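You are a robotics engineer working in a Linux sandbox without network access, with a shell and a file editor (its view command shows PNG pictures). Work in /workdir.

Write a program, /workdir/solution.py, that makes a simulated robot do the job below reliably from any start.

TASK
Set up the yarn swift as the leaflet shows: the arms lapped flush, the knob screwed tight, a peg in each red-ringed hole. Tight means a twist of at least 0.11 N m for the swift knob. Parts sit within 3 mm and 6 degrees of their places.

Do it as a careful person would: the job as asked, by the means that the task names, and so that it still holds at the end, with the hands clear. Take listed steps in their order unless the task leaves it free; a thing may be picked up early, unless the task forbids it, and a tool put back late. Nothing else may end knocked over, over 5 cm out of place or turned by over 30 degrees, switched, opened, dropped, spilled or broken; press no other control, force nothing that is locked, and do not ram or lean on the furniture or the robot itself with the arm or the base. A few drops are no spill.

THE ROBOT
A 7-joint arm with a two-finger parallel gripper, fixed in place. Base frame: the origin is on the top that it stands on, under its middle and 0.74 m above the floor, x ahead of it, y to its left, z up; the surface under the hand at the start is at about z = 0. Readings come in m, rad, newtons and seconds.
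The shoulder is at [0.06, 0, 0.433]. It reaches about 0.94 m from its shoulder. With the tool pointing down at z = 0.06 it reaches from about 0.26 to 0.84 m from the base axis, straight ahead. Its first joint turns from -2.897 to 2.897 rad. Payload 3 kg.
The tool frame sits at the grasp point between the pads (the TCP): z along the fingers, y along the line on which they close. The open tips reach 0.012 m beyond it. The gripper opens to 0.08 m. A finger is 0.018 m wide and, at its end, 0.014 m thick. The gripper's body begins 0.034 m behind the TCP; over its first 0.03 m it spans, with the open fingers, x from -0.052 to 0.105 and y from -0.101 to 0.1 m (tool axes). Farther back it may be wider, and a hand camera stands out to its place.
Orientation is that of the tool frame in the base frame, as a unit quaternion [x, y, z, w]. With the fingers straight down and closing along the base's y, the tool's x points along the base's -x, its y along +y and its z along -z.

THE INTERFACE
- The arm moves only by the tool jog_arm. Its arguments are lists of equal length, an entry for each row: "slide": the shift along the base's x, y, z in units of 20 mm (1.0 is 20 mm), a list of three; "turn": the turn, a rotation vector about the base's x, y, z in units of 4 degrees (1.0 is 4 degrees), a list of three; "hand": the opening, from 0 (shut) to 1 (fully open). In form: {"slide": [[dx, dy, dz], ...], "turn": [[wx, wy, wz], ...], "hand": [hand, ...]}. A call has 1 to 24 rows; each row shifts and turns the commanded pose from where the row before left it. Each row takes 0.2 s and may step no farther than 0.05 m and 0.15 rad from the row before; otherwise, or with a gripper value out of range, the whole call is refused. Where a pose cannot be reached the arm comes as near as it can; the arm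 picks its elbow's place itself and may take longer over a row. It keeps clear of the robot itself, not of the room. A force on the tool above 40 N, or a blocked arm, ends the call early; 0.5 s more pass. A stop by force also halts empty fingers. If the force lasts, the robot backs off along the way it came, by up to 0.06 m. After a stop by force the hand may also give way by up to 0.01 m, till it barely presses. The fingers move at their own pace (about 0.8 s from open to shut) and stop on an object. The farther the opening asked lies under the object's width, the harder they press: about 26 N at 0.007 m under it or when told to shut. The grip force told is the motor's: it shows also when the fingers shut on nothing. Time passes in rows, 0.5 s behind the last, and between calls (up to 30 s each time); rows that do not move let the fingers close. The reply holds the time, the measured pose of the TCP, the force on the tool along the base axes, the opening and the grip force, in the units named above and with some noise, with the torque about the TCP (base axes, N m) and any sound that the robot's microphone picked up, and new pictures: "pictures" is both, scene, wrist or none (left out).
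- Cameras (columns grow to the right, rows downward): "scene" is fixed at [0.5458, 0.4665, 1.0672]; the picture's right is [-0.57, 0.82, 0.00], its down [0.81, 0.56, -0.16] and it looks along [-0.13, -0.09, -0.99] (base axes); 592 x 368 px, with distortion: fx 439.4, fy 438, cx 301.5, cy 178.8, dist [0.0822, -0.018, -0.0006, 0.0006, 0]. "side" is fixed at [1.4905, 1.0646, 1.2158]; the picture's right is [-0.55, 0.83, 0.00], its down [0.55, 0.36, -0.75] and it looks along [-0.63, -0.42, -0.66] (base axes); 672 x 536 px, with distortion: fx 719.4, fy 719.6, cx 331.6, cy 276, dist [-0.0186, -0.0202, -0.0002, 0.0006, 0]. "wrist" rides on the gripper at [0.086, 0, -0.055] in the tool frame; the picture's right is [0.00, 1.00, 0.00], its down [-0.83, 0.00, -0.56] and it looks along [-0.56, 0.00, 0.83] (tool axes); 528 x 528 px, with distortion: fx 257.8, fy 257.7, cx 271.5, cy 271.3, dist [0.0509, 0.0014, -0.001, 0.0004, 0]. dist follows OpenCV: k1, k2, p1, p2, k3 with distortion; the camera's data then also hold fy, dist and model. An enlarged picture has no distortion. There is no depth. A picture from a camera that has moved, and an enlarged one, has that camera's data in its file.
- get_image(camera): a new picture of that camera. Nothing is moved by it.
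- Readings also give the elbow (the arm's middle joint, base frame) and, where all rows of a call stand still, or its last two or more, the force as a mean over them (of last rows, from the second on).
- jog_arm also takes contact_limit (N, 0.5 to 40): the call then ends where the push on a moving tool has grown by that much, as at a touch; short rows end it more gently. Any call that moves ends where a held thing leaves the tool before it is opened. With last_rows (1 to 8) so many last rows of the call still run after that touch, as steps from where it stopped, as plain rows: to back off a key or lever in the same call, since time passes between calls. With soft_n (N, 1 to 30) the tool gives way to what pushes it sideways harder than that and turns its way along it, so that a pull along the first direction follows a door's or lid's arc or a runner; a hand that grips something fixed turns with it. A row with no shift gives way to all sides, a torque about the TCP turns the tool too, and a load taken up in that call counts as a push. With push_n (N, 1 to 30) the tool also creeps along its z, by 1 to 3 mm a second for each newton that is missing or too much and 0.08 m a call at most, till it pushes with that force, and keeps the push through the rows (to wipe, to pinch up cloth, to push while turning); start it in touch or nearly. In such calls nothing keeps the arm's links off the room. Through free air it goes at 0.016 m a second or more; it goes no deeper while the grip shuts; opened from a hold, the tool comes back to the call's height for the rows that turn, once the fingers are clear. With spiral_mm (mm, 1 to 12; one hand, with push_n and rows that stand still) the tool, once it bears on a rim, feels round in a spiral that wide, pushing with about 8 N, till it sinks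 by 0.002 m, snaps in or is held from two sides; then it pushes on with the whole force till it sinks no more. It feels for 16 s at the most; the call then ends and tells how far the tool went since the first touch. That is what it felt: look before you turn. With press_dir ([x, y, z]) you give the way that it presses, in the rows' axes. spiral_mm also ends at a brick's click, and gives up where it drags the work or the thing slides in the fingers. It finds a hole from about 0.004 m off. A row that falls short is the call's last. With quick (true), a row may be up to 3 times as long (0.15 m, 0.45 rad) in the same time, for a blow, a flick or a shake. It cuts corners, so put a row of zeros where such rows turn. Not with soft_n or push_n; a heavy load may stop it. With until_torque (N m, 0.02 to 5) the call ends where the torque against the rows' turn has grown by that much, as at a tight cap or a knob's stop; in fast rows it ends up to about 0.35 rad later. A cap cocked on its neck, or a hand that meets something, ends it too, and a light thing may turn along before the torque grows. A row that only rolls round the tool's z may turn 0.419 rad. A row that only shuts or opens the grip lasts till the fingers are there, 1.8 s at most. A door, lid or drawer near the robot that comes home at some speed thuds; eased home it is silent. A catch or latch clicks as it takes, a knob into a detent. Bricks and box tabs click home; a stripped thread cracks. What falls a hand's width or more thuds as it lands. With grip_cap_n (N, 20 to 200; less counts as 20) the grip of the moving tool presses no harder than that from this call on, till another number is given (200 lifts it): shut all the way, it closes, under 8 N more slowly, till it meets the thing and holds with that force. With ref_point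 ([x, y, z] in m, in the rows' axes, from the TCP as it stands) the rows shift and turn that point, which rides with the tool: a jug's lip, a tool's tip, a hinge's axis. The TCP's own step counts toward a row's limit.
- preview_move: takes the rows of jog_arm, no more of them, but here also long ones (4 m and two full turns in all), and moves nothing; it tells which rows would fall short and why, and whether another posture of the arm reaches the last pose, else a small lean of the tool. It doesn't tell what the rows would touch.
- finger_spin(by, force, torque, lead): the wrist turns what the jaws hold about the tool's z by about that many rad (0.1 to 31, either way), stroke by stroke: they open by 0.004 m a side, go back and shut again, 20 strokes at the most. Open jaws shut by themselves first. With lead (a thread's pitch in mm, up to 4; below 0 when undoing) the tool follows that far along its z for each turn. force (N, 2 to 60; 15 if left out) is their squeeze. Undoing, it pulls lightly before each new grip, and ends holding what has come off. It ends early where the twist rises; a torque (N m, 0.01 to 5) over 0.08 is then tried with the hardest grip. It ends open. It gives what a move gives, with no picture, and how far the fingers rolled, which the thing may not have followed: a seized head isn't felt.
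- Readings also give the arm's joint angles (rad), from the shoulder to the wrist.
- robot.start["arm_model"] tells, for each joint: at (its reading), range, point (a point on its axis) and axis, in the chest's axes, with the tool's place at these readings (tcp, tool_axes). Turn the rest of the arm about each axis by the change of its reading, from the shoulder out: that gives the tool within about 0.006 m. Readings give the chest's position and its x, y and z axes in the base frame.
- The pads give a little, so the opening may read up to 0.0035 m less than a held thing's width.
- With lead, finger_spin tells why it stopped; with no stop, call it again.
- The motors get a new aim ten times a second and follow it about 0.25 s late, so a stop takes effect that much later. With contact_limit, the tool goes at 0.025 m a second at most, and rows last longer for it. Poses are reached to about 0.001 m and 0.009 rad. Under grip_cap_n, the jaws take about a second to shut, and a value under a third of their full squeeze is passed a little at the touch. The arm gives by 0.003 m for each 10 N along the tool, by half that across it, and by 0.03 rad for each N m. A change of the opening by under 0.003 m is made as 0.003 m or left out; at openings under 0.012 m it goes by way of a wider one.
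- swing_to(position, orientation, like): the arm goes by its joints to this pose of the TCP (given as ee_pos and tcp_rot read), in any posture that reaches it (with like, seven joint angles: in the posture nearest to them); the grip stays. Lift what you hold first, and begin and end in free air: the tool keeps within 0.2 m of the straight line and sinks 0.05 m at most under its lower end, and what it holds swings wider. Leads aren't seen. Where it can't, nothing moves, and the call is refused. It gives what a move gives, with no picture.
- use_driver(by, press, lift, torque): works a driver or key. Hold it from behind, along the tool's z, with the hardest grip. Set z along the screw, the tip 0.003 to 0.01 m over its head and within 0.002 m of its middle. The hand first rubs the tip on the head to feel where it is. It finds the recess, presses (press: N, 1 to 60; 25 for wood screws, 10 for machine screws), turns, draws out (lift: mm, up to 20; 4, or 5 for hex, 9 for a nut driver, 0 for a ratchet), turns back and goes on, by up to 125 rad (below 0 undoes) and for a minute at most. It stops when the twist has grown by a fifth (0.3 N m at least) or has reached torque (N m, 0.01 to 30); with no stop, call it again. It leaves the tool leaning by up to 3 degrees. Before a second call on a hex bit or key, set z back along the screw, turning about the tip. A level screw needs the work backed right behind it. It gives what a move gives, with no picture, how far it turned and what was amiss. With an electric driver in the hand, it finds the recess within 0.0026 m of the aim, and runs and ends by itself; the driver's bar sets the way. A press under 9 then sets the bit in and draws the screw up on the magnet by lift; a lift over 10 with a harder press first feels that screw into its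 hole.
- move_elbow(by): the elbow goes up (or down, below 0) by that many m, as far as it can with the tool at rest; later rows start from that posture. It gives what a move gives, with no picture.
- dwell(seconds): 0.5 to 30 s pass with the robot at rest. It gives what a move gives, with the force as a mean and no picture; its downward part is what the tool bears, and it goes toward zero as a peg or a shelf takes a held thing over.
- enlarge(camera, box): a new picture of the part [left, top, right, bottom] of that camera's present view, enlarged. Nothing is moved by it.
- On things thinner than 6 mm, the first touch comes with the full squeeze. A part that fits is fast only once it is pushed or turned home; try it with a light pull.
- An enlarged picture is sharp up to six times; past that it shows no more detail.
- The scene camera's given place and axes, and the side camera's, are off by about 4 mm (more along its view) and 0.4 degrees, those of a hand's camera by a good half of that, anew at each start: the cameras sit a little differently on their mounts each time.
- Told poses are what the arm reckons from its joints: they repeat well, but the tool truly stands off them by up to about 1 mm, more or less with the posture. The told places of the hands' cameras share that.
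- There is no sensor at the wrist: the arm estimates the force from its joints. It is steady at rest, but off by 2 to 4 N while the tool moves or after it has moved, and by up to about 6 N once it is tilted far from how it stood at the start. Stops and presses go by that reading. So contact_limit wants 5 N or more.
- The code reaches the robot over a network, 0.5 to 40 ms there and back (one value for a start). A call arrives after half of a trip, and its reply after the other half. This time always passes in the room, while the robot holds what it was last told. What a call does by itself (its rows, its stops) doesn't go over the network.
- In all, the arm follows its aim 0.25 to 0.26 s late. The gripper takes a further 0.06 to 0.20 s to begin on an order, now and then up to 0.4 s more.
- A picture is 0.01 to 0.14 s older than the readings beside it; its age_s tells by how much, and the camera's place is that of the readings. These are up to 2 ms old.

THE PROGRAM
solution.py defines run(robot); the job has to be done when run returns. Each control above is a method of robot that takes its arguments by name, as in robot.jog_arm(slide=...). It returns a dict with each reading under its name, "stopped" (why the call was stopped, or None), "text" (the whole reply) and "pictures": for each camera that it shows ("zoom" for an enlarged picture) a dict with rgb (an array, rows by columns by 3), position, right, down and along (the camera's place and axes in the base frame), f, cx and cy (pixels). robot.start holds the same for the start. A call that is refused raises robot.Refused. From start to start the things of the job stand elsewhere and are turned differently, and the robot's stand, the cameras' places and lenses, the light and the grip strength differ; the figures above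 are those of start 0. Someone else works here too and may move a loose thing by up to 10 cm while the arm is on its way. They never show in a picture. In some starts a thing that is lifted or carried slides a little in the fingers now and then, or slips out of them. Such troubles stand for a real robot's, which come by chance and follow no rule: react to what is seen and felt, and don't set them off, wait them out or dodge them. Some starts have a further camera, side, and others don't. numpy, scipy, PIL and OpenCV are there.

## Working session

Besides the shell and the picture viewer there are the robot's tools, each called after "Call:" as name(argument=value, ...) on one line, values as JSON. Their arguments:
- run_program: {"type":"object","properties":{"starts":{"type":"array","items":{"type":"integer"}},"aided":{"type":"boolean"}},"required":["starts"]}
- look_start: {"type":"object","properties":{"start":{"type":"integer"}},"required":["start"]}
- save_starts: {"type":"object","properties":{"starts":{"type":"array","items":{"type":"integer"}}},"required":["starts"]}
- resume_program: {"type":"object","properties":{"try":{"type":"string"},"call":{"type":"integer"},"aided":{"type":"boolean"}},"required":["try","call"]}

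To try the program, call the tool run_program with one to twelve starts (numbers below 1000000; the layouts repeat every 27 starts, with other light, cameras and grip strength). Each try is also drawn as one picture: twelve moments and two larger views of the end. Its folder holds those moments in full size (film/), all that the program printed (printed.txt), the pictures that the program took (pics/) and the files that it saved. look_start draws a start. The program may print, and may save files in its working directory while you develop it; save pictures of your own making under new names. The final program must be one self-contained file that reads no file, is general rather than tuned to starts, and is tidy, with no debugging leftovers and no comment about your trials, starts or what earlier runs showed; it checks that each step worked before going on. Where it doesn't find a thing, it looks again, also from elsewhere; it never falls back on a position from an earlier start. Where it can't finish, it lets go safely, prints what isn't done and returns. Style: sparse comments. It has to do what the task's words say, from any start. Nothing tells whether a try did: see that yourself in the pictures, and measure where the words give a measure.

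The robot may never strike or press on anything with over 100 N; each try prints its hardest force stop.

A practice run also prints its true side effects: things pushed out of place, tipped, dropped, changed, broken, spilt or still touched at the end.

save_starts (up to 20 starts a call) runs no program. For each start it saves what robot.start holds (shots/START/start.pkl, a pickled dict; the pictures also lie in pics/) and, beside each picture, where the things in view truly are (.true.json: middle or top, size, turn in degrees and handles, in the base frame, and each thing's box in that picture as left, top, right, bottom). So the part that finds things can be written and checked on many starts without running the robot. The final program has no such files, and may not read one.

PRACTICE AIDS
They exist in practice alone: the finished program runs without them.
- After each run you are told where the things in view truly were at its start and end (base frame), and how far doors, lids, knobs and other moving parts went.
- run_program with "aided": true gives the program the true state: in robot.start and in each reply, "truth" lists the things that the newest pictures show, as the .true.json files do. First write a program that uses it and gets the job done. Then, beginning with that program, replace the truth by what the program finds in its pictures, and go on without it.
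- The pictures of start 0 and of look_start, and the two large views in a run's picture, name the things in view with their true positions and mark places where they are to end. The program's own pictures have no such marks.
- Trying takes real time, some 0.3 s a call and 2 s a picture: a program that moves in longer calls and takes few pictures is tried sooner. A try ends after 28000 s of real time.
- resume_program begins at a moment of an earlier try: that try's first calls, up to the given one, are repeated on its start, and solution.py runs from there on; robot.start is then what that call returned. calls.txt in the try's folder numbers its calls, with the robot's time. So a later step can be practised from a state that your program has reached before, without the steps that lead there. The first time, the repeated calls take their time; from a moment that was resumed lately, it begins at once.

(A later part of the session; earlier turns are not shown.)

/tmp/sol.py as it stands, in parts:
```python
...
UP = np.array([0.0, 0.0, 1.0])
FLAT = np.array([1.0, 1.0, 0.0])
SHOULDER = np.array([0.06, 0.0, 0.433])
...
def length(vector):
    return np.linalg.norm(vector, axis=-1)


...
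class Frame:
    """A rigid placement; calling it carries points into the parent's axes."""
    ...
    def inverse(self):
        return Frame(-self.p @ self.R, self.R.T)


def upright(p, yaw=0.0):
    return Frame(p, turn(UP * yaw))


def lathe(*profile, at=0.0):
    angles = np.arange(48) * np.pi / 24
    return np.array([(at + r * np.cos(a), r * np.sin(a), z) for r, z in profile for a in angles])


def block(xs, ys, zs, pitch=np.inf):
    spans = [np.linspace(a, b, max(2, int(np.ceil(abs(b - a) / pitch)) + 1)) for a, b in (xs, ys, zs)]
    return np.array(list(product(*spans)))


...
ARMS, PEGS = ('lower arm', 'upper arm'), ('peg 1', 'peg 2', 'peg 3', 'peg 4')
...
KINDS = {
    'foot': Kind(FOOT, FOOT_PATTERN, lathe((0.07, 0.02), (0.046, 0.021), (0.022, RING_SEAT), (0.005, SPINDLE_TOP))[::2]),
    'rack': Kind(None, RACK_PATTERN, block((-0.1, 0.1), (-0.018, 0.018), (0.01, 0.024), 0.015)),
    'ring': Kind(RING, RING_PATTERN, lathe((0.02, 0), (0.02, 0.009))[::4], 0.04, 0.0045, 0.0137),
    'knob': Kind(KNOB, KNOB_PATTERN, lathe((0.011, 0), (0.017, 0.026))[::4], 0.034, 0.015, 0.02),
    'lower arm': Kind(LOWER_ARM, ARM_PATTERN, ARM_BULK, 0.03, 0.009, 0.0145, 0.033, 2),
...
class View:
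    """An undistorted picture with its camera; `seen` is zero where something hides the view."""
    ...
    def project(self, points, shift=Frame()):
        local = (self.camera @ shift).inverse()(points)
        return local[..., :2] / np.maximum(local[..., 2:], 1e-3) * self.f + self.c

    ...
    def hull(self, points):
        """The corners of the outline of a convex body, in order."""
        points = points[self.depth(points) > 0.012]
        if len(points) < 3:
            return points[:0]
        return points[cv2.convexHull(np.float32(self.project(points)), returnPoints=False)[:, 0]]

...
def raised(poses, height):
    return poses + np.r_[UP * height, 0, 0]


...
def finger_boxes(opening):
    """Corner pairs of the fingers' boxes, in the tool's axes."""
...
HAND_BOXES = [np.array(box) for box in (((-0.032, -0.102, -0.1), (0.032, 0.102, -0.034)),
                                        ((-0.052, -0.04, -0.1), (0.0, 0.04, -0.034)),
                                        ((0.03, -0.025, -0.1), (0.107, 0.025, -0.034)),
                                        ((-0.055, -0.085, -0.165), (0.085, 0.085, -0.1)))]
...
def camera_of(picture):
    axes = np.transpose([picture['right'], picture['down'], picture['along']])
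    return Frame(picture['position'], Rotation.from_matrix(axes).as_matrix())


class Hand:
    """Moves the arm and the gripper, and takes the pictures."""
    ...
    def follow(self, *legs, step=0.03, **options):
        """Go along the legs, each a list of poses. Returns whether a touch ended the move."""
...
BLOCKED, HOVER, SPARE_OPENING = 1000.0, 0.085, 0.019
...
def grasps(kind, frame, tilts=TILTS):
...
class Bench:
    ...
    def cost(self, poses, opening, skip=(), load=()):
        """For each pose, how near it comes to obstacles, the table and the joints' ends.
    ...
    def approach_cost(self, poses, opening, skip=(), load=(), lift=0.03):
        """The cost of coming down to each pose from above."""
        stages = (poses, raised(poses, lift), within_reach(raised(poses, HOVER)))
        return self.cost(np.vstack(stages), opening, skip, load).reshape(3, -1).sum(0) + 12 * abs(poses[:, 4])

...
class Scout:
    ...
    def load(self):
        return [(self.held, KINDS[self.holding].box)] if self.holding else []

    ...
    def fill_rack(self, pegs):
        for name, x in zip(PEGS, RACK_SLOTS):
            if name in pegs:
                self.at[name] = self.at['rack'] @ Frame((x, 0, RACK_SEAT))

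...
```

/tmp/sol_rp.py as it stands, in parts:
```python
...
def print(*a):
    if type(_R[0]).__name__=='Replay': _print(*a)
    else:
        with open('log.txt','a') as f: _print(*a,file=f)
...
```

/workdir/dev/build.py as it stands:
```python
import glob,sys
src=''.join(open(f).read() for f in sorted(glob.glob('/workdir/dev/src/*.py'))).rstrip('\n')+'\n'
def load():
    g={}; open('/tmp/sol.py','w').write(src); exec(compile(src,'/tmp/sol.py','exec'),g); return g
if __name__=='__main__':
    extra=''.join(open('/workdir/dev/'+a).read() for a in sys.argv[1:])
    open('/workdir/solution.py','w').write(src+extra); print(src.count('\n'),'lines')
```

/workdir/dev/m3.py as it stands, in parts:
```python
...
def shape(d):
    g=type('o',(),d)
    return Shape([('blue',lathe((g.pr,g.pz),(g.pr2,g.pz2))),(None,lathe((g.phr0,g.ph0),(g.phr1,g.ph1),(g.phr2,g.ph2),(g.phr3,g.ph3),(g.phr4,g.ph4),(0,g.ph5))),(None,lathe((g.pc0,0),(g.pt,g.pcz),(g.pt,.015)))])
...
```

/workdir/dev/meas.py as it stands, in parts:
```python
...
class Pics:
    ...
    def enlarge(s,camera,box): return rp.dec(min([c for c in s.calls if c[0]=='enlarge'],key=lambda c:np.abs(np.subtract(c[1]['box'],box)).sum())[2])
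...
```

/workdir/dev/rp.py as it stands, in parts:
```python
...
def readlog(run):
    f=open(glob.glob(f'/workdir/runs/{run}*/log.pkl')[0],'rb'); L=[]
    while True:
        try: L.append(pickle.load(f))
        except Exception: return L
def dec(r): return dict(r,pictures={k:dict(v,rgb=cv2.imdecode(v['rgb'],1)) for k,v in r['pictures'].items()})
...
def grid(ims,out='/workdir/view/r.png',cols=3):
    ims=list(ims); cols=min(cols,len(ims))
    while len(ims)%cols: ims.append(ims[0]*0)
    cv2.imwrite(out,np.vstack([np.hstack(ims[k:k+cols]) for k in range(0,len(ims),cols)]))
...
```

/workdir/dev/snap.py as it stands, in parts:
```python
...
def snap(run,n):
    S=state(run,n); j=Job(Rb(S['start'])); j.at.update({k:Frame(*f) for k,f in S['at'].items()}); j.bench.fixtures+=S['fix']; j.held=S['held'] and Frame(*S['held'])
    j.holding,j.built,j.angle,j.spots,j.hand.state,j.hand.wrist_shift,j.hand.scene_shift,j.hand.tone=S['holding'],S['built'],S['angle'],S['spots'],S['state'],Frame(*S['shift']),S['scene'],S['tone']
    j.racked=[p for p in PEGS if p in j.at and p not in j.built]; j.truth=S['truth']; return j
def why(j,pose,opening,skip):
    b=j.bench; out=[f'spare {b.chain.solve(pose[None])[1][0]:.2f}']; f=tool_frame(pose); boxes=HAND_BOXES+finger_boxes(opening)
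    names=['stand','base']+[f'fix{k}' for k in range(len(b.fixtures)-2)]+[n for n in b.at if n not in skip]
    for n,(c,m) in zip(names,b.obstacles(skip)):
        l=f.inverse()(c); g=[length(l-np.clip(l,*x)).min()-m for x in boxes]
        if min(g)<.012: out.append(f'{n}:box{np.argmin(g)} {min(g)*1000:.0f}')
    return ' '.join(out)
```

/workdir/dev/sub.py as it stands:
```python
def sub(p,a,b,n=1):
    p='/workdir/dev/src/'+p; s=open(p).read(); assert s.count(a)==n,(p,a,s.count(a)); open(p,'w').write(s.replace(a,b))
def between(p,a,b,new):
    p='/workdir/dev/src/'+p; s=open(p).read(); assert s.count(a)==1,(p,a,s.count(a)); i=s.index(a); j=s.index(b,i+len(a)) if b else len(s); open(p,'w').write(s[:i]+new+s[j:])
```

View /workdir/view/r.png

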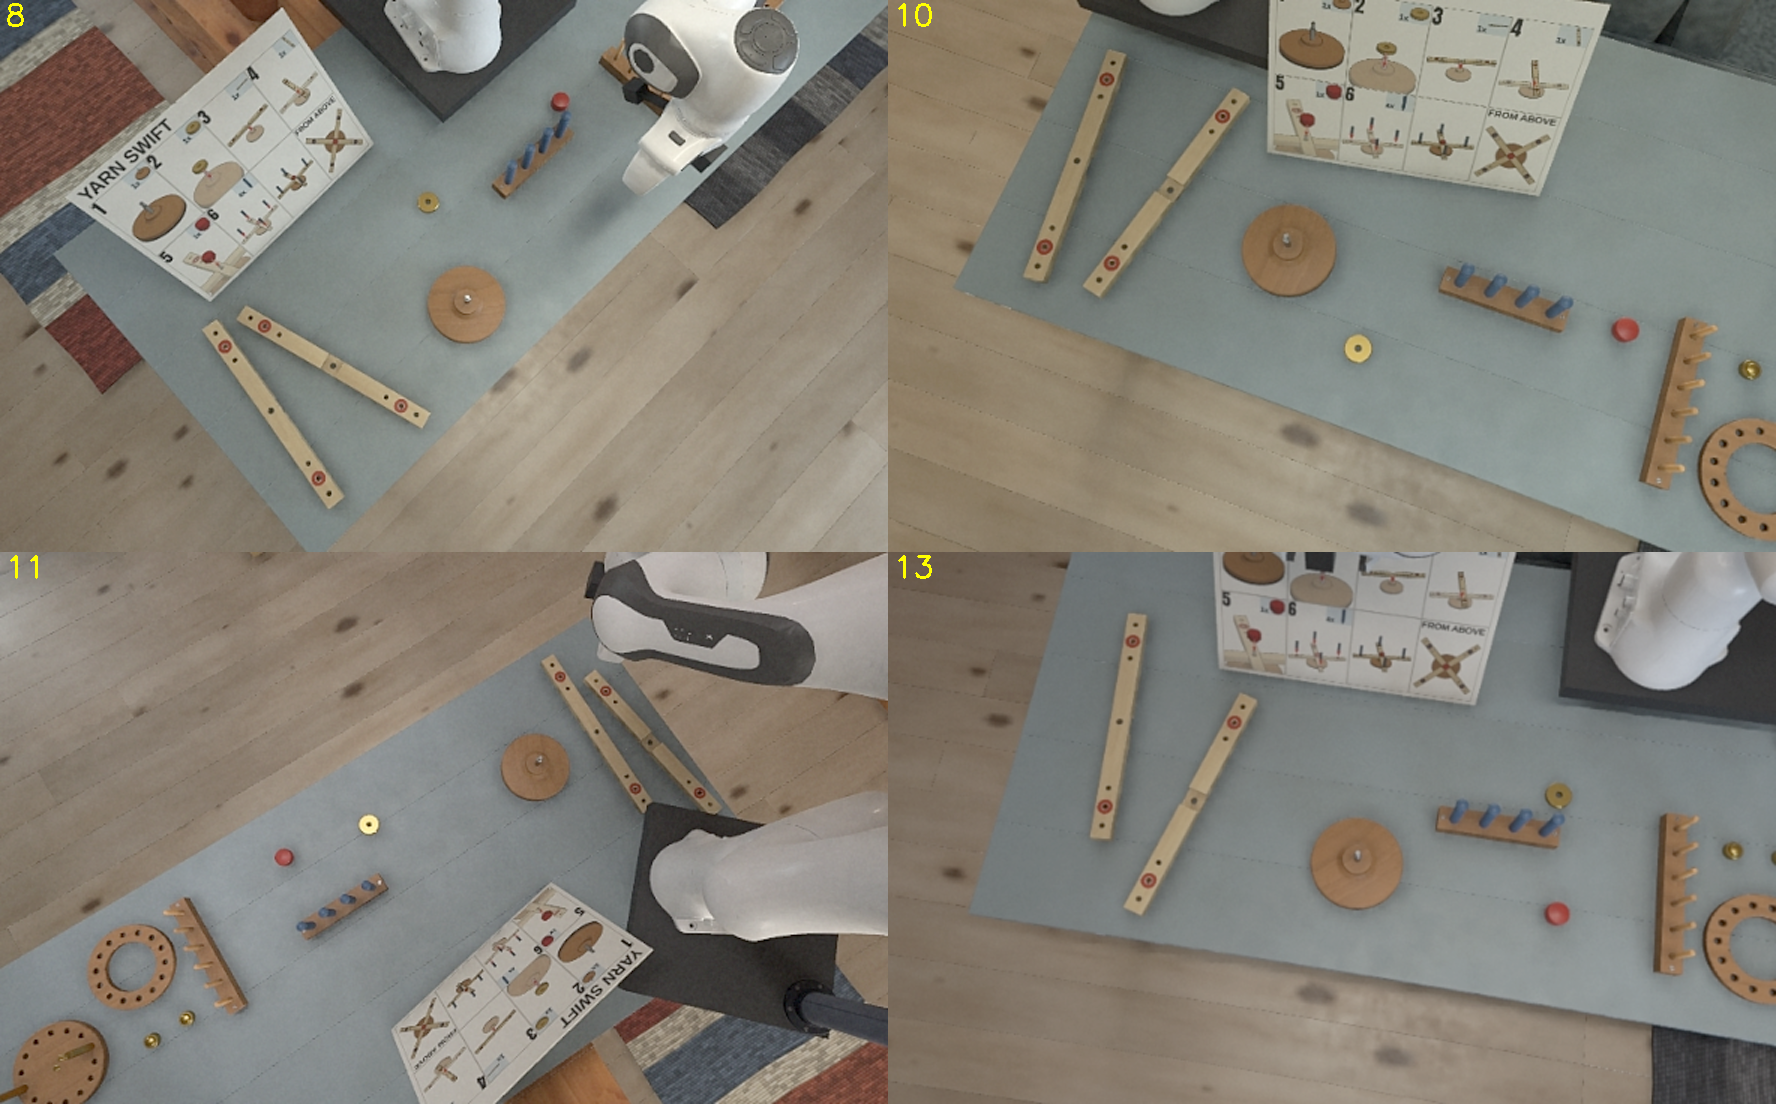

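```bash
cd /workdir/dev; cat > truth.py <<'E'
import json,glob,pickle,numpy as np,build
G=build.load(); globals().update(G)
np.set_printoptions(precision=3,suppress=True,linewidth=190)
def things(s):
    T={}
    for f in glob.glob(f'/workdir/shots/{s}/pics/*.true.json'):
        for t in json.load(open(f))['things']: T[(t['name'],tuple(t['centre']))]=t
    return list(T.values())
def start(s): return pickle.load(open(f'/workdir/shots/{s}/start.pkl','rb'))
LAY=[0,1,2,3,4,5,6,34]+list(range(8,27))
E
cat > q.py <<'E'
from truth import *
for s in LAY:
    T=things(s); g=lambda n:[np.array(t['centre']) for t in T if t['name']==n]
    o=f'{s:2d} '
    for n in ('swift knob','thrust ring','swift foot'):
        if not g(n): o+=n+' ? '; continue
        p=g(n)[0]; d=lambda L:min([length((q-p)[:2]) for q in L] or [9])
        o+=f"{n.split()[1]} r{length((p-SHOULDER)[:2]):.2f} peg{d(g('yarn peg')):.3f} cane{d(g('lantern cane')):.3f} foot{d(g('swift foot')):.2f}| "
    print(o,len(g('yarn peg')),len(g('lantern cane')),[f'{length((p-SHOULDER)[:2]):.2f}' for p in g('swift arm')],[f'{length((p-SHOULDER)[:2]):.2f}' for p in g('yarn peg')[::3]])
print({(t['name'],tuple(t['size'])) for s in LAY for t in things(s)})
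E
python3 q.py
```

```text
 0 knob r0.48 peg0.181 cane0.197 foot0.21| ring r0.32 peg0.127 cane0.421 foot0.21| foot r0.47 peg0.136 cane0.391 foot0.00|  4 6 ['0.57', '0.74'] ['0.33', '0.30']
 1 knob r0.68 peg0.088 cane9.000 foot0.18| ring r0.68 peg0.072 cane9.000 foot0.28| foot r0.51 peg0.154 cane9.000 foot0.00|  4 0 ['0.30', '0.28'] ['0.61', '0.73']
 2 knob r0.43 peg0.119 cane0.444 foot0.17| ring r0.44 peg0.218 cane0.515 foot0.26| foot r0.59 peg0.216 cane0.495 foot0.00|  4 5 ['0.66', '0.81'] ['0.38', '0.32']
 3 knob r0.63 peg0.208 cane9.000 foot0.22| ring r0.64 peg0.122 cane9.000 foot0.21| foot r0.42 peg0.185 cane9.000 foot0.00|  4 0 ['0.35', '0.30'] ['0.59', '0.71']
 4 knob r0.61 peg0.283 cane0.528 foot0.15| ring r0.35 peg0.175 cane0.472 foot0.16| foot r0.47 peg0.163 cane0.479 foot0.00|  4 6 ['0.65', '0.83'] ['0.33', '0.30']
 5 swift knob ? thrust ring ? swift foot ?  0 0 [] []
 6 knob r0.45 peg0.162 cane0.482 foot0.21| ring r0.68 peg0.306 cane0.566 foot0.19| foot r0.52 peg0.148 cane0.379 foot0.00|  4 6 ['0.62', '0.77'] ['0.38', '0.32']
34 knob r0.42 peg0.162 cane0.488 foot0.19| ring r0.40 peg0.110 cane0.155 foot0.55| foot r0.53 peg0.352 cane0.671 foot0.00|  4 6 ['0.64', '0.81'] ['0.33', '0.30']
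 8 knob r0.21 peg0.072 cane0.139 foot0.44| ring r0.29 peg0.155 cane0.463 foot0.21| foot r0.48 peg0.246 cane0.545 foot0.00|  4 5 ['0.63', '0.74'] ['0.26', '0.24']
 9 swift knob ? thrust ring ? swift foot ?  0 0 [] []
10 swift knob ? thrust ring ? swift foot ?  0 0 [] []
11 knob r0.76 peg0.148 cane9.000 foot0.54| ring r0.61 peg0.128 cane9.000 foot0.36| foot r0.35 peg0.410 cane9.000 foot0.00|  4 0 ['0.29', '0.34'] ['0.59', '0.71']
12 knob r0.72 peg0.132 cane9.000 foot0.27| ring r0.43 peg0.160 cane9.000 foot0.25| foot r0.55 peg0.239 cane9.000 foot0.00|  4 0 ['0.36', '0.32'] ['0.59', '0.71']
13 knob r0.42 peg0.123 cane9.000 foot0.30| ring r0.24 peg0.071 cane9.000 foot0.33| foot r0.55 peg0.163 cane9.000 foot0.00|  4 0 ['0.73', '0.82'] ['0.39', '0.31']
14 knob r0.74 peg0.112 cane9.000 foot0.32| ring r0.52 peg0.234 cane9.000 foot0.14| foot r0.42 peg0.230 cane9.000 foot0.00|  4 0 ['0.29', '0.26'] ['0.64', '0.77']
15 knob r0.39 peg0.082 cane0.232 foot0.28| ring r0.46 peg0.124 cane0.362 foot0.16| foot r0.49 peg0.195 cane0.512 foot0.00|  4 6 ['0.68', '0.79'] ['0.33', '0.30']
16 knob r0.31 peg0.099 cane9.000 foot0.18| ring r0.46 peg0.084 cane9.000 foot0.18| foot r0.48 peg0.182 cane9.000 foot0.00|  4 0 ['0.72', '0.81'] ['0.38', '0.32']
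17 swift knob ? thrust ring ? swift foot ?  0 0 [] []
18 knob r0.44 peg0.104 cane9.000 foot0.19| ring r0.38 peg0.211 cane9.000 foot0.20| foot r0.54 peg0.251 cane9.000 foot0.00|  4 0 ['0.70', '0.80'] ['0.33', '0.30']
19 knob r0.43 peg0.103 cane0.430 foot0.23| ring r0.55 peg0.177 cane0.466 foot0.17| foot r0.65 peg0.317 cane0.635 foot0.00|  4 6 ['0.71', '0.83'] ['0.38', '0.32']
20 knob r0.80 peg0.124 cane9.000 foot0.46| ring r0.60 peg0.196 cane9.000 foot0.19| foot r0.48 peg0.345 cane9.000 foot0.00|  4 0 ['0.39', '0.26'] ['0.62', '0.74']
21 knob r0.22 peg0.129 cane9.000 foot0.20| ring r0.38 peg0.108 cane9.000 foot0.27| foot r0.41 peg0.170 cane9.000 foot0.00|  4 0 ['0.62', '0.78'] ['0.31', '0.26']
22 knob r0.51 peg0.202 cane9.000 foot0.16| ring r0.52 peg0.296 cane9.000 foot0.17| foot r0.37 peg0.136 cane9.000 foot0.00|  4 0 ['0.67', '0.78'] ['0.33', '0.30']
23 knob r0.84 peg0.188 cane9.000 foot0.36| ring r0.46 peg0.277 cane9.000 foot0.20| foot r0.49 peg0.151 cane9.000 foot0.00|  4 0 ['0.30', '0.27'] ['0.64', '0.77']
24 knob r0.80 peg0.141 cane9.000 foot0.46| ring r0.73 peg0.128 cane9.000 foot0.38| foot r0.40 peg0.316 cane9.000 foot0.00|  4 0 ['0.31', '0.35'] ['0.61', '0.73']
25 knob r0.36 peg0.154 cane0.155 foot0.41| ring r0.54 peg0.282 cane0.550 foot0.23| foot r0.38 peg0.189 cane0.518 foot0.00|  4 4 ['0.65', '0.80'] ['0.27', '0.21']
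26 knob r0.67 peg0.121 cane9.000 foot0.18| ring r0.68 peg0.241 cane9.000 foot0.16| foot r0.52 peg0.208 cane9.000 foot0.00|  4 0 ['0.35', '0.26'] ['0.62', '0.74']
{('thrust ring', (0.04, 0.04, 0.009)), ('yarn peg', (0.018, 0.018, 0.096)), ('potted geranium', (0.16, 0.16, 0.3)), ('swift knob', (0.034, 0.034, 0.027)), ('lantern ring', (0.156, 0.156, 0.014)), ('lantern cane', (0.009, 0.009, 0.082)), ('knurled nut', (0.026, 0.026, 0.018)), ('swift arm', (0.38, 0.03, 0.018)), ('leaflet', (0.42, 0.193, 0.265)), ('swift foot', (0.14, 0.14, 0.082))}
```

```bash
cd /workdir/dev; ls /workdir/shots/10/pics /workdir/shots/5/pics; cat > q.py <<'E'
from snap import *
import rp
for run,n,name in (('018_start8',89,'knob'),('018_start10',64,'knob'),('018_start13',61,'ring')):
    j=snap(run,n); T={}
    for nm,kw,r in rp.readlog(run)[:n+3]:
        for k in set(t['name'] for t in r.get('truth') or []): 
            l=[t for t in r['truth'] if t['name']==k]
            if len(l)>=len(T.get(k,[])): T[k]=l
    c=lambda n:np.array([t['centre'] for t in T.get(n,[])])
    pegs=c('yarn peg'); print(run,'pegs',pegs[:,:2].tolist(),'believed',[j.at[p].p[:2] for p in PEGS])
    j.at['rack']=upright(pegs.mean(0)*FLAT,np.radians(T['yarn peg'][0]['yaw'])); j.fill_rack(PEGS)
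    j.at[name]=upright(c('swift knob' if name=='knob' else 'thrust ring')[0]*FLAT); print(j.at[name].p, 'canes',c('lantern cane')[:,:2].tolist() if len(c('lantern cane')) else 0)
    j.bench.fixtures[3:]=[(np.vstack([p*FLAT+lathe(*[(.0045,z) for z in(.03,.05,.07,.088)])[::12] for p in c('lantern cane')]),0)] if len(c('lantern cane')) else []
    k=copy(KINDS[name]); k.turns=72
    for h in (k.height,k.height+.008*(name=='knob')):
      k.height=h
      P=grasps(k,j.at[name],np.arange(-.8,.81,.05)); C=j.bench.cost(P,k.width+SPARE_OPENING,[name]); A=j.bench.approach_cost(P,k.width+SPARE_OPENING,[name])
      print(' feasible',(C<1000).sum(),(A<1000).sum())
      for i in np.argsort(C+4*abs(P[:,4]))[:5]: print('  ',P[i],round(C[i],1),round(A[i],1),why(j,P[i],k.width+SPARE_OPENING,[name]))
E
python3 q.py
```

```text
/workdir/shots/10/pics:
000_scene.json
000_scene.png
000_side.json
000_side.png
000_wrist.json
000_wrist.png

/workdir/shots/5/pics:
000_scene.json
000_scene.png
000_side.json
000_side.png
000_wrist.json
000_wrist.png
018_start8 pegs [[0.3, -0.107], [0.3, -0.062], [0.3, -0.017], [0.3, 0.028]] believed [array([ 0.3017, -0.1051]), array([ 0.2993, -0.0601]), array([ 0.297 , -0.0152]), array([0.2946, 0.0298])]
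[0.252 0.082 0.   ] canes [[0.455, 0.22], [0.417, 0.22], [0.379, 0.22], [0.341, 0.22], [0.303, 0.22], [0.265, 0.22]]
 feasible 21 21
   [ 0.2525  0.0819  0.02    2.9671 -0.1   ] 7.3 15.1 spare 0.08 peg 3:box3 11 peg 4:box0 7
   [ 0.2525  0.0819  0.02    2.8798 -0.1   ] 8.3 17.4 spare 0.07 peg 3:box3 10 peg 4:box2 6
   [ 0.2527  0.0818  0.02    2.8798 -0.15  ] 9.5 18.8 spare 0.11 peg 3:box3 7 peg 4:box2 6
   [ 0.2527  0.0819  0.02    2.9671 -0.15  ] 11.7 21.5 spare 0.11 peg 3:box3 8 peg 4:box0 2
   [ 0.2525  0.082   0.02    3.0543 -0.1   ] 12.4 24.0 spare 0.09 peg 3:box0 7 peg 4:box0 3
 feasible 25 19
   [ 0.2533  0.0817  0.028   2.8798 -0.1   ] 6.5 1011.7 spare 0.08 peg 4:box2 6
   [ 0.2533  0.0818  0.028   2.9671 -0.1   ] 6.6 1011.8 spare 0.08 peg 4:box0 7
   [ 0.2539  0.0815  0.028   2.8798 -0.15  ] 6.7 16.6 spare 0.09 peg 4:box2 6
   [ 0.2526  0.0819  0.028   3.0543 -0.05  ] 9.0 2017.6 spare 0.02 peg 3:box0 11 peg 4:box0 7
   [ 0.2539  0.0817  0.028   2.9671 -0.15  ] 11.1 21.4 spare 0.09 peg 3:box0 10 peg 4:box0 2Traceback (most recent call last):
  File "/workdir/dev/q.py", line 10, in <module>
    pegs=c('yarn peg'); print(run,'pegs',pegs[:,:2].tolist(),'believed',[j.at[p].p[:2] for p in PEGS])
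                                         ~~~~^^^^^^
IndexError: too many indices for array: array is 1-dimensional, but 2 were indexed
```

```bash
cd /workdir/dev; head -30 /workdir/runs/018_start10/log.txt | cut -c1-220; cat > q.py <<'E'
from snap import *
import rp
for run,n,name in (('018_start10',64,'knob'),('018_start13',61,'ring')):
    j=snap(run,n); print(run,j.at[name].p,[j.at[p].p[:2] for p in PEGS])
    k=copy(KINDS[name]); k.turns=72
    for h in (k.height,k.height+.008*(name=='knob')):
      k.height=h
      P=grasps(k,j.at[name],np.arange(-.8,.81,.05)); C=j.bench.cost(P,k.width+SPARE_OPENING,[name]); A=j.bench.approach_cost(P,k.width+SPARE_OPENING,[name])
      print(' feasible',(C<1000).sum(),(A<1000).sum())
      for i in np.argsort(C+4*abs(P[:,4]))[:5]: print('  ',P[i],round(C[i],1),round(A[i],1),why(j,P[i],k.width+SPARE_OPENING,[name]))
E
python3 q.py
```

```text
 > survey[] #0 t0
survey[] #2 ->  
    foot [384. 292.   0.] y0.0 t[0. 0.]
    rack [348. 612.   0.] y90.0 t[0. 0.]
    peg 1 [348.  544.5   9. ] y90.0 t[0. 0.]
    peg 2 [348.  589.5   9. ] y90.0 t[0. 0.]
    peg 3 [348.  634.5   9. ] y90.0 t[0. 0.]
    peg 4 [348.  679.5   9. ] y90.0 t[0. 0.]
    lower arm [356.  88.   0.] y166.5 t[0. 0.]
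    upper arm [364. -60.   0.] y6.0 t[0. 0.]
    ring [488. 436.   0.] y0.0 t[0. 0.]
    knob [332. 784.   0.] y0.0 t[0. 0.]
    fixtures [(316, array([0.09, 0.39, 0.12])), (171, array([0.42, 0.9 , 0.06]))] q[0.87]
 > calibrate[] #2 t1.6
calibrate[] #33 ->  [-0.004   1.0468 -2.3642] [-0.0013 -0.0012 -0.0007] scene [-0.79   -1.7208  0.    ] [383.2 290.3   0. ] y0.0 t[0. 0.] q[0.93]
> fit_ring[] #33 t39.6
 > pick['ring'] #33 t39.6
  locate['ring'] #39 -> True [487.3 434.8   0. ] y0.0 t[0. 0.] q[0.95] pose [0.4872 0.4344 0.0988 3.4044 0.0017] q3 -0.005
  locate['ring'] #42 -> True [487.2 434.9   0. ] y0.0 t[0. 0.] q[0.97] pose [ 0.4872  0.4348  0.0438  3.3943 -0.0015] q3 -0.009
 > insert[0.042, 0.004] #47 t56.2
  measure_held[] #54 -> True [-0.   0.2 13.3] up [ 0.3 -0.1] q[0.97] pose [ 0.3837  0.2907  0.1092  3.4002 -0.0052] q3 0.031
  measure_foot[] #55 -> True [383.1 290.4   0. ] y0.0 t[0. 0.] q[0.86]
   #57 t68.6 jog_arm [0.3833, 0.2911, 0.0536] F [0.6, -2.1, 0.6] op 0.0383 stopped in row 14: the force on the tool changed by as much as was asked; the commanded po []  
 > release[] #57 t68.6
 confirm['ring'] #63 -> True [383.1 290.4  40. ] y0.0 t[0. 0.] q[0.81] fit [383.2 290.9  40.7] y-0.4 t[ 0.1 -0.8]
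> lay_lower_arm[] #63 t74.5
 plan_cross[] #64 ->  52 knob 1017.0
 > pick['knob'] #64 t74.5
:
  File "solution.py", line 1385, in run
018_start10 [0.331 0.782 0.   ] [array([0.343, 0.543]), array([0.343, 0.588]), array([0.343, 0.633]), array([0.343, 0.678])]
 feasible 0 0
   [ 0.329  0.78   0.02   0.785 -0.55 ] 1000.4 2021.5 spare 0.22 fix1:box0 11 rack:box0 8 peg 3:box0 11 peg 4:box0 0
   [ 0.329  0.78   0.02   0.698 -0.55 ] 1000.4 2026.8 spare 0.21 fix1:box0 4 rack:box0 9 peg 4:box0 0
   [ 0.329  0.78   0.02   0.698 -0.6  ] 1000.4 2025.8 spare 0.22 fix1:box0 6 rack:box0 6 peg 3:box0 11 peg 4:box0 0
   [ 0.329  0.78   0.02   0.873 -0.55 ] 1000.6 2020.8 spare 0.23 rack:box0 8 peg 3:box3 11 peg 4:box0 0
   [ 0.329  0.78   0.02   0.785 -0.6  ] 1000.5 2022.6 spare 0.23 rack:box0 6 peg 3:box0 7 peg 4:box0 0
 feasible 2 2
   [ 0.328  0.778  0.028  0.96  -0.35 ] 16.9 23.9 spare 0.17 peg 3:box3 2 peg 4:box3 2
   [ 0.33   0.779  0.028  1.134 -0.3  ] 18.2 23.2 spare 0.04 peg 3:box3 6 peg 4:box3 2
   [ 0.324  0.776  0.028  0.698 -0.65 ] 1000.1 2021.7 spare 0.29 peg 3:box0 11 peg 4:box0 0
   [ 0.323  0.777  0.028  0.611 -0.65 ] 1000.2 2022.4 spare 0.27 rack:box0 12 peg 4:box0 0
   [ 0.324  0.775  0.028  0.785 -0.65 ] 1000.2 2022.3 spare 0.29 rack:box0 12 peg 3:box0 5 peg 4:box0 0
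018_start13 [ 0.2829 -0.1069  0.    ] [array([ 0.3509, -0.2624]), array([ 0.3509, -0.2174]), array([ 0.3509, -0.1724]), array([ 0.3509, -0.1274])]
 feasible 36 34
   [ 0.2829 -0.1069  0.0137 -0.4363  0.    ] 5.5 12.4 spare 0.04 peg 4:box1 10
   [ 0.2829 -0.1069  0.0137 -0.3491  0.    ] 5.6 12.4 spare 0.04 peg 4:box1 10
   [ 0.2829 -0.1069  0.0137 -0.2618  0.    ] 6.0 13.4 spare 0.04 peg 4:box1 10
   [ 0.2829 -0.1069  0.0137 -0.5236  0.    ] 6.3 14.2 spare 0.04 peg 4:box1 8
   [ 0.2829 -0.1069  0.0137 -0.1745  0.    ] 6.5 14.6 spare 0.04 peg 4:box1 10
 feasible 36 34
   [ 0.2829 -0.1069  0.0137 -0.4363  0.    ] 5.5 12.4 spare 0.04 peg 4:box1 10
   [ 0.2829 -0.1069  0.0137 -0.3491  0.    ] 5.6 12.4 spare 0.04 peg 4:box1 10
   [ 0.2829 -0.1069  0.0137 -0.2618  0.    ] 6.0 13.4 spare 0.04 peg 4:box1 10
   [ 0.2829 -0.1069  0.0137 -0.5236  0.    ] 6.3 14.2 spare 0.04 peg 4:box1 8
   [ 0.2829 -0.1069  0.0137 -0.1745  0.    ] 6.5 14.6 spare 0.04 peg 4:box1 10
```

```bash
cd /workdir/dev; cat > x_hand.py <<'E'

import pickle
def run(robot):
    h=Hand(robot); cam=camera_of(robot.start['pictures']['side']); out=[]
    h.follow([raised(h.pose,.15)])
    P=np.array([.5,.3,.45]); d=(P-cam.p)/length(P-cam.p); side=np.cross(d,UP); side/=length(side); dn=np.cross(d,side)
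    for name,(x,y,z) in dict(y=(np.cross(d,dn),d,dn),ny=(-np.cross(d,dn),-d,dn),x=(d,np.cross(dn,d),dn),nx=(-d,-np.cross(dn,d),dn),
                             y2=(np.cross(d,side),d,side),ny2=(-np.cross(d,side),-d,side),y3=(np.cross(d,-side),d,-side),z=(dn,np.cross(-d,dn),-d),z2=(-dn,np.cross(-d,-dn),-d)).items():
        R=np.c_[x,y,z]
        try: r=robot.swing_to(position=P.tolist(),orientation=Rotation.from_matrix(R).as_quat().tolist())
        except robot.Refused as e: print(name,'refused'); continue
        r=robot.dwell(seconds=1)
        l=cam.inverse()(P-.09*z); p=robot.start['pictures']['side']; u=l[:2]/l[2]*p['f']+[p['cx'],p['cy']]
        pic=robot.enlarge(camera='side',box=[int(u[0]-75),int(u[1]-75),int(u[0]+75),int(u[1]+75)])['pictures']['zoom']
        out.append((name,r['ee_pos'],r['tcp_rot'],r['joint angles'],pic))
    pickle.dump(out,open('hand.pkl','wb'))
E
python3 build.py x_hand.py
```

```text
1316 lines
```

Call:
run_program(starts=[0], aided=true)

```text
start 0: the program ran to its end; ended at 39 s after 24 calls; force stops 0; side effects: none; picture: runs/019_start0/film.png
truly, at the start (base frame, m): swift foot middle [0.271, 0.42, 0.041], turned -177.0 degrees; thrust ring middle [0.298, 0.211, 0.005], turned 130.0 degrees; swift arm middle [0.558, 0.277, 0.009], turned 110.0 degrees; swift arm middle [0.714, 0.339, 0.009], turned -76.0 degrees; yarn peg middle [0.207, 0.3, 0.057], turned -180.0 degrees; yarn peg middle [0.162, 0.3, 0.057], turned -180.0 degrees; yarn peg middle [0.117, 0.3, 0.057], turned -180.0 degrees; yarn peg middle [0.072, 0.3, 0.057], turned -180.0 degrees; swift knob middle [0.075, 0.481, 0.014], turned 54.0 degrees; lantern cane middle [-0.12, 0.417, 0.047], turned -180.0 degrees; lantern cane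 middle [-0.12, 0.379, 0.047], turned -180.0 degrees; lantern cane middle [-0.12, 0.455, 0.047], turned -180.0 degrees; lantern cane middle [-0.12, 0.341, 0.047], turned -180.0 degrees; lantern cane middle [-0.12, 0.303, 0.047], turned -180.0 degrees; lantern cane middle [-0.12, 0.265, 0.047], turned -180.0 degrees
truly, at the end (base frame, m): swift foot middle [0.271, 0.42, 0.041], turned -177.0 degrees; thrust ring middle [0.298, 0.211, 0.005], turned 130.0 degrees; swift arm middle [0.558, 0.277, 0.009], turned 110.0 degrees; swift arm middle [0.714, 0.339, 0.009], turned -76.0 degrees; yarn peg middle [0.207, 0.3, 0.057], turned -180.0 degrees; yarn peg middle [0.162, 0.3, 0.057], turned -180.0 degrees; yarn peg middle [0.117, 0.3, 0.057], turned -180.0 degrees; yarn peg middle [0.072, 0.3, 0.057], turned -180.0 degrees; swift knob middle [0.075, 0.481, 0.014], turned 54.0 degrees
z refused
z2 refused
```

```bash
cd /workdir/dev; cat > q.py <<'E'
from truth import *
import rp
ims=[]
for name,p,q,J,pic in pickle.load(open('/workdir/runs/019_start0/hand.pkl','rb')):
    v=View(pic,camera_of(pic),np.zeros(3)); f=Frame(p,Rotation.from_quat(q).as_matrix()); sc=520/len(v.rgb)
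    im=cv2.resize(np.uint8(255*(v.rgb[:,:,::-1]/255)**.7),None,fx=sc,fy=sc,interpolation=cv2.INTER_CUBIC)
    for b in HAND_BOXES+finger_boxes(.08):
        cv2.polylines(im,[np.int32(v.project(v.hull(f(block(*b.T))))*sc)],True,(0,255,0),1)
    cv2.putText(im,name,(4,16),0,.6,(0,255,255),1); ims.append(im[:520,:520])
rp.grid(ims,cols=4)
E
python3 q.py
```

```text
(no output)
```

View /workdir/view/r.png

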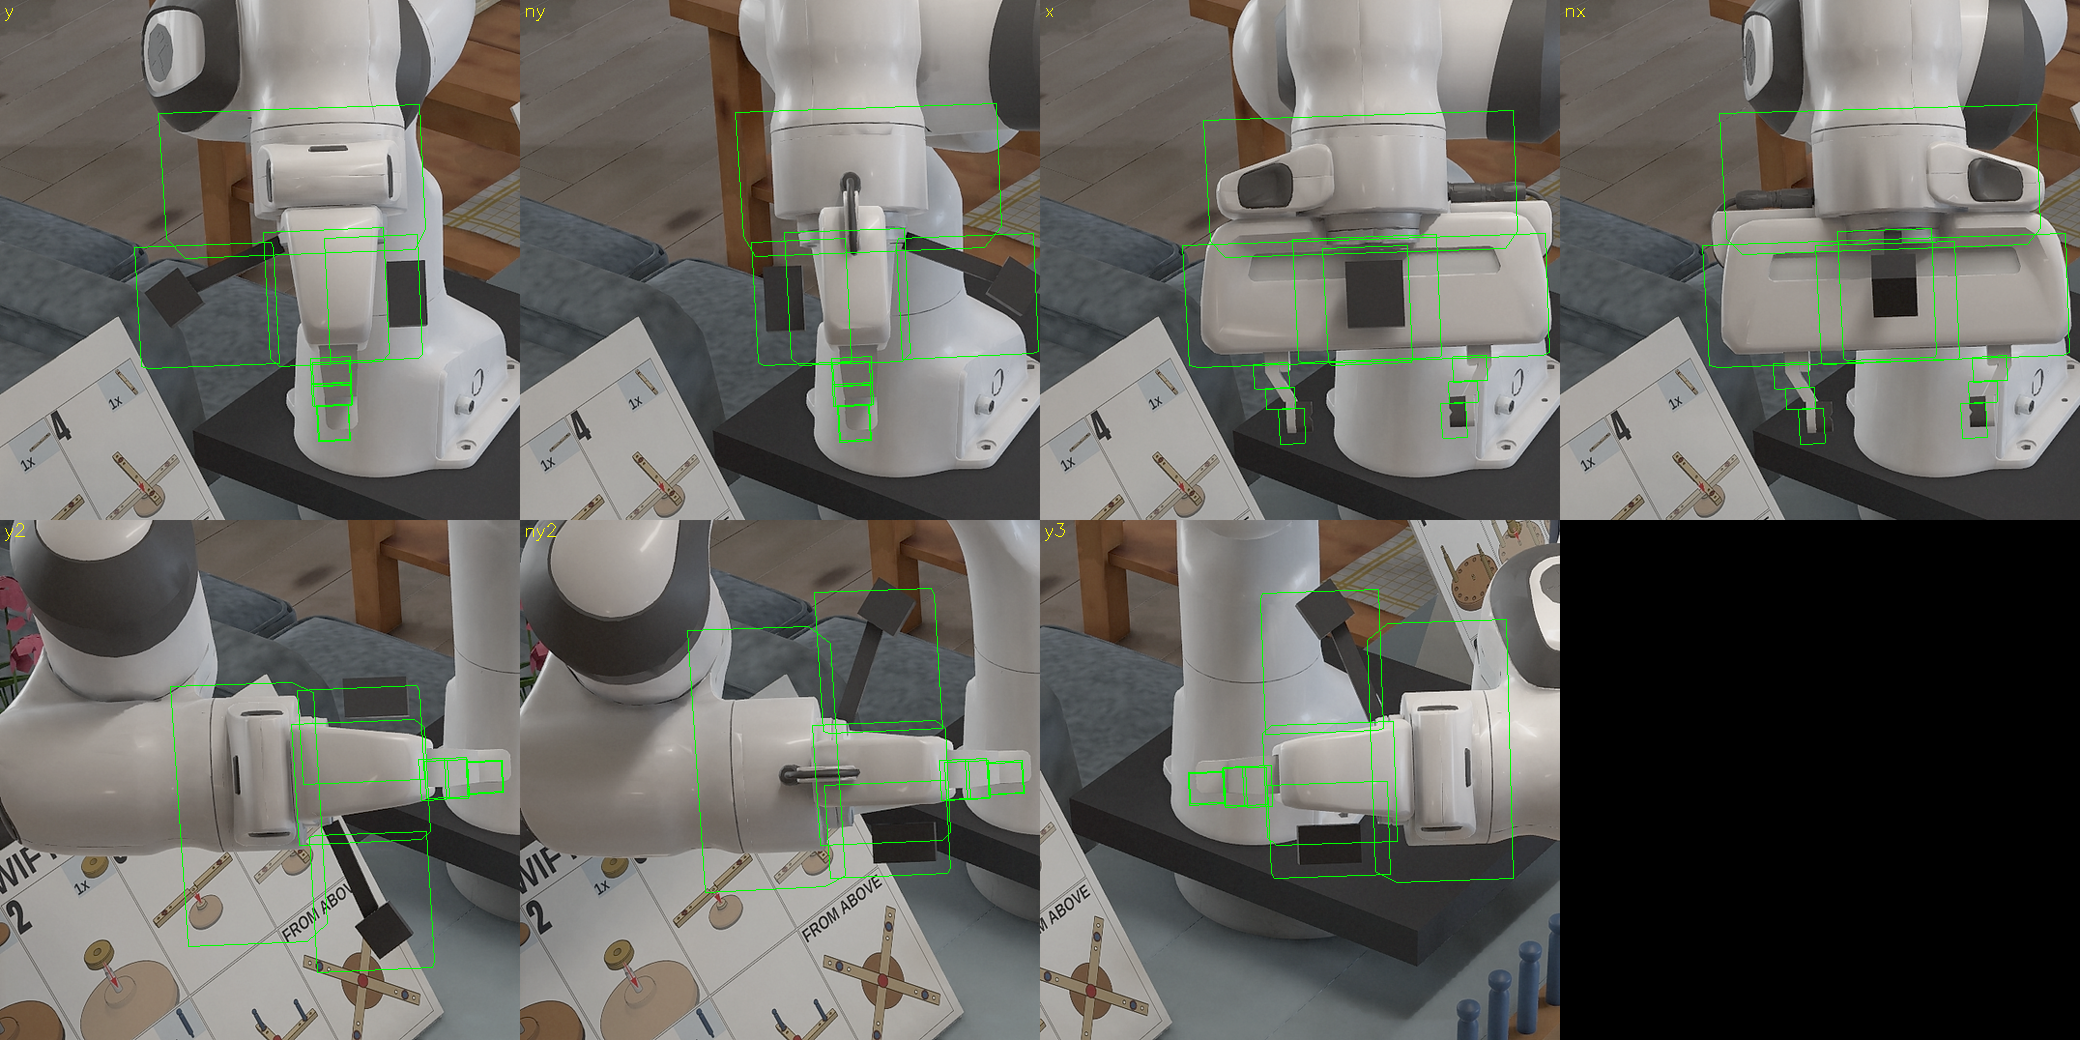

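```bash
cd /workdir/dev; cat > p.py <<'E'
from sub import *
between('d_body.py','HAND_BOXES =','PALM =','''HAND_BOXES = [np.array(box) for box in (((-0.024, -0.102, -0.06), (0.024, 0.102, -0.034)),
                                        ((-0.032, -0.104, -0.126), (0.032, 0.104, -0.06)),
                                        ((-0.053, -0.017, -0.09), (0.0, 0.017, -0.048)),
                                        ((0.0, -0.015, -0.1), (0.114, 0.015, -0.051)),
                                        ((-0.045, -0.09, -0.165), (0.045, 0.09, -0.1)))]
''')
E
python3 p.py; tail -4 /workdir/runs/018_start13/log.txt | cut -c1-900; cat > q.py <<'E'
import rp,cv2,numpy as np
ims=[]
for run,n in (('018_start9',326),('017_start1',133)):
    L=rp.readlog(run)
    for k in range(n-6,len(L)):
        nm,kw,r=L[k]; print(k,nm,r.get('t'),r.get('ee_pos'),r.get('opening'),str(r.get('stopped'))[:40],r.get('sound',''))
    for nm,kw,r in L[-2:]:
        for c,p in rp.dec(r)['pictures'].items():
            im=np.uint8(255*(p['rgb'][:,:,::-1]/255)**.7); ims.append(cv2.resize(im,(700,int(700*im.shape[0]/im.shape[1]))))
ims=[np.pad(i,((0,700-len(i)),(0,0),(0,0))) for i in ims]
rp.grid(ims,cols=2)
E
python3 q.py
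```

```text
<run_path>.Trouble: the arm was stopped: stopped in row 5: the force on the tool passed its limit at 40 N (the readings are from after the stop); the commanded pose is now the measured one

[('swift knob', [0.469, -0.091, 0.014], 0), ('yarn peg', [0.35, -0.257, 0.057], 0), ('yarn peg', [0.35, -0.212, 0.057], 0), ('yarn peg', [0.35, -0.167, 0.057], 0), ('yarn peg', [0.351, -0.123, 0.057], 2), ('leaflet', [0.054, -0.455, 0.133], 0), ('swift foot', [0.495, -0.394, 0.041], 0), ('swift arm', [0.38, -0.657, 0.009], 0), ('swift arm', [0.273, -0.797, 0.009], 180), ('thrust ring', [0.282, -0.1, 0.005], 0), ('knurled nut', [0.33, 0.16, 0.009], 0)]
calls 71 t 85.9 cpu 5
320 enlarge None None None None 
321 jog_arm 520.8 [0.2601, 0.0929, 0.1233] 0.0352 None 
322 jog_arm 524.1 [0.2602, 0.0947, 0.0771] 0.0352 None 
323 jog_arm 525.6 [0.2601, 0.0947, 0.0771] 0.0154 None 
324 jog_arm 526.7 [0.2602, 0.0947, 0.0771] 0.0152 None 
325 jog_arm 528.4 [0.2603, 0.0934, 0.1235] 0.0152 None 
326 jog_arm 530.4 [0.3306, 0.1259, 0.1698] 0.0 stopped in row 6: the held thing left th 
327 dwell 531.4 [0.3305, 0.1258, 0.1696] 0.0 None 
328 get_image None None None None 
329 get_image None None None None 
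330 jog_arm 534.1 [0.3306, 0.1261, 0.2693] 0.0 None 
331 dwell 535.1 [0.3306, 0.1261, 0.2693] 0.0 None 
332 get_image None None None None 
333 get_image None None None None 
334 get_image None None None None 
127 enlarge None None None None 
128 jog_arm 154.1 [0.2932, -0.2096, 0.0441] 0.0488 None 
129 jog_arm 156.6 [0.2934, -0.2098, 0.0146] 0.0488 None 
130 jog_arm 157.7 [0.2934, -0.2099, 0.0147] 0.0298 None 
131 jog_arm 158.8 [0.2932, -0.2099, 0.0145] 0.0298 None 
132 jog_arm 160.3 [0.2927, -0.2093, 0.0448] 0.0298 None 
133 jog_arm 162.8 [0.3073, -0.2221, 0.2597] 0.0 stopped in row 10: the held thing left t 
134 dwell 163.8 [0.3072, -0.2221, 0.2595] 0.0 None 
135 get_image None None None None 
136 get_image None None None None 
137 jog_arm 166.4 [0.307, -0.2221, 0.3596] 0.0 None 
138 dwell 167.4 [0.307, -0.2221, 0.3596] 0.0 None 
139 get_image None None None None 
140 get_image None None None None 
141 get_image None None None None 
```

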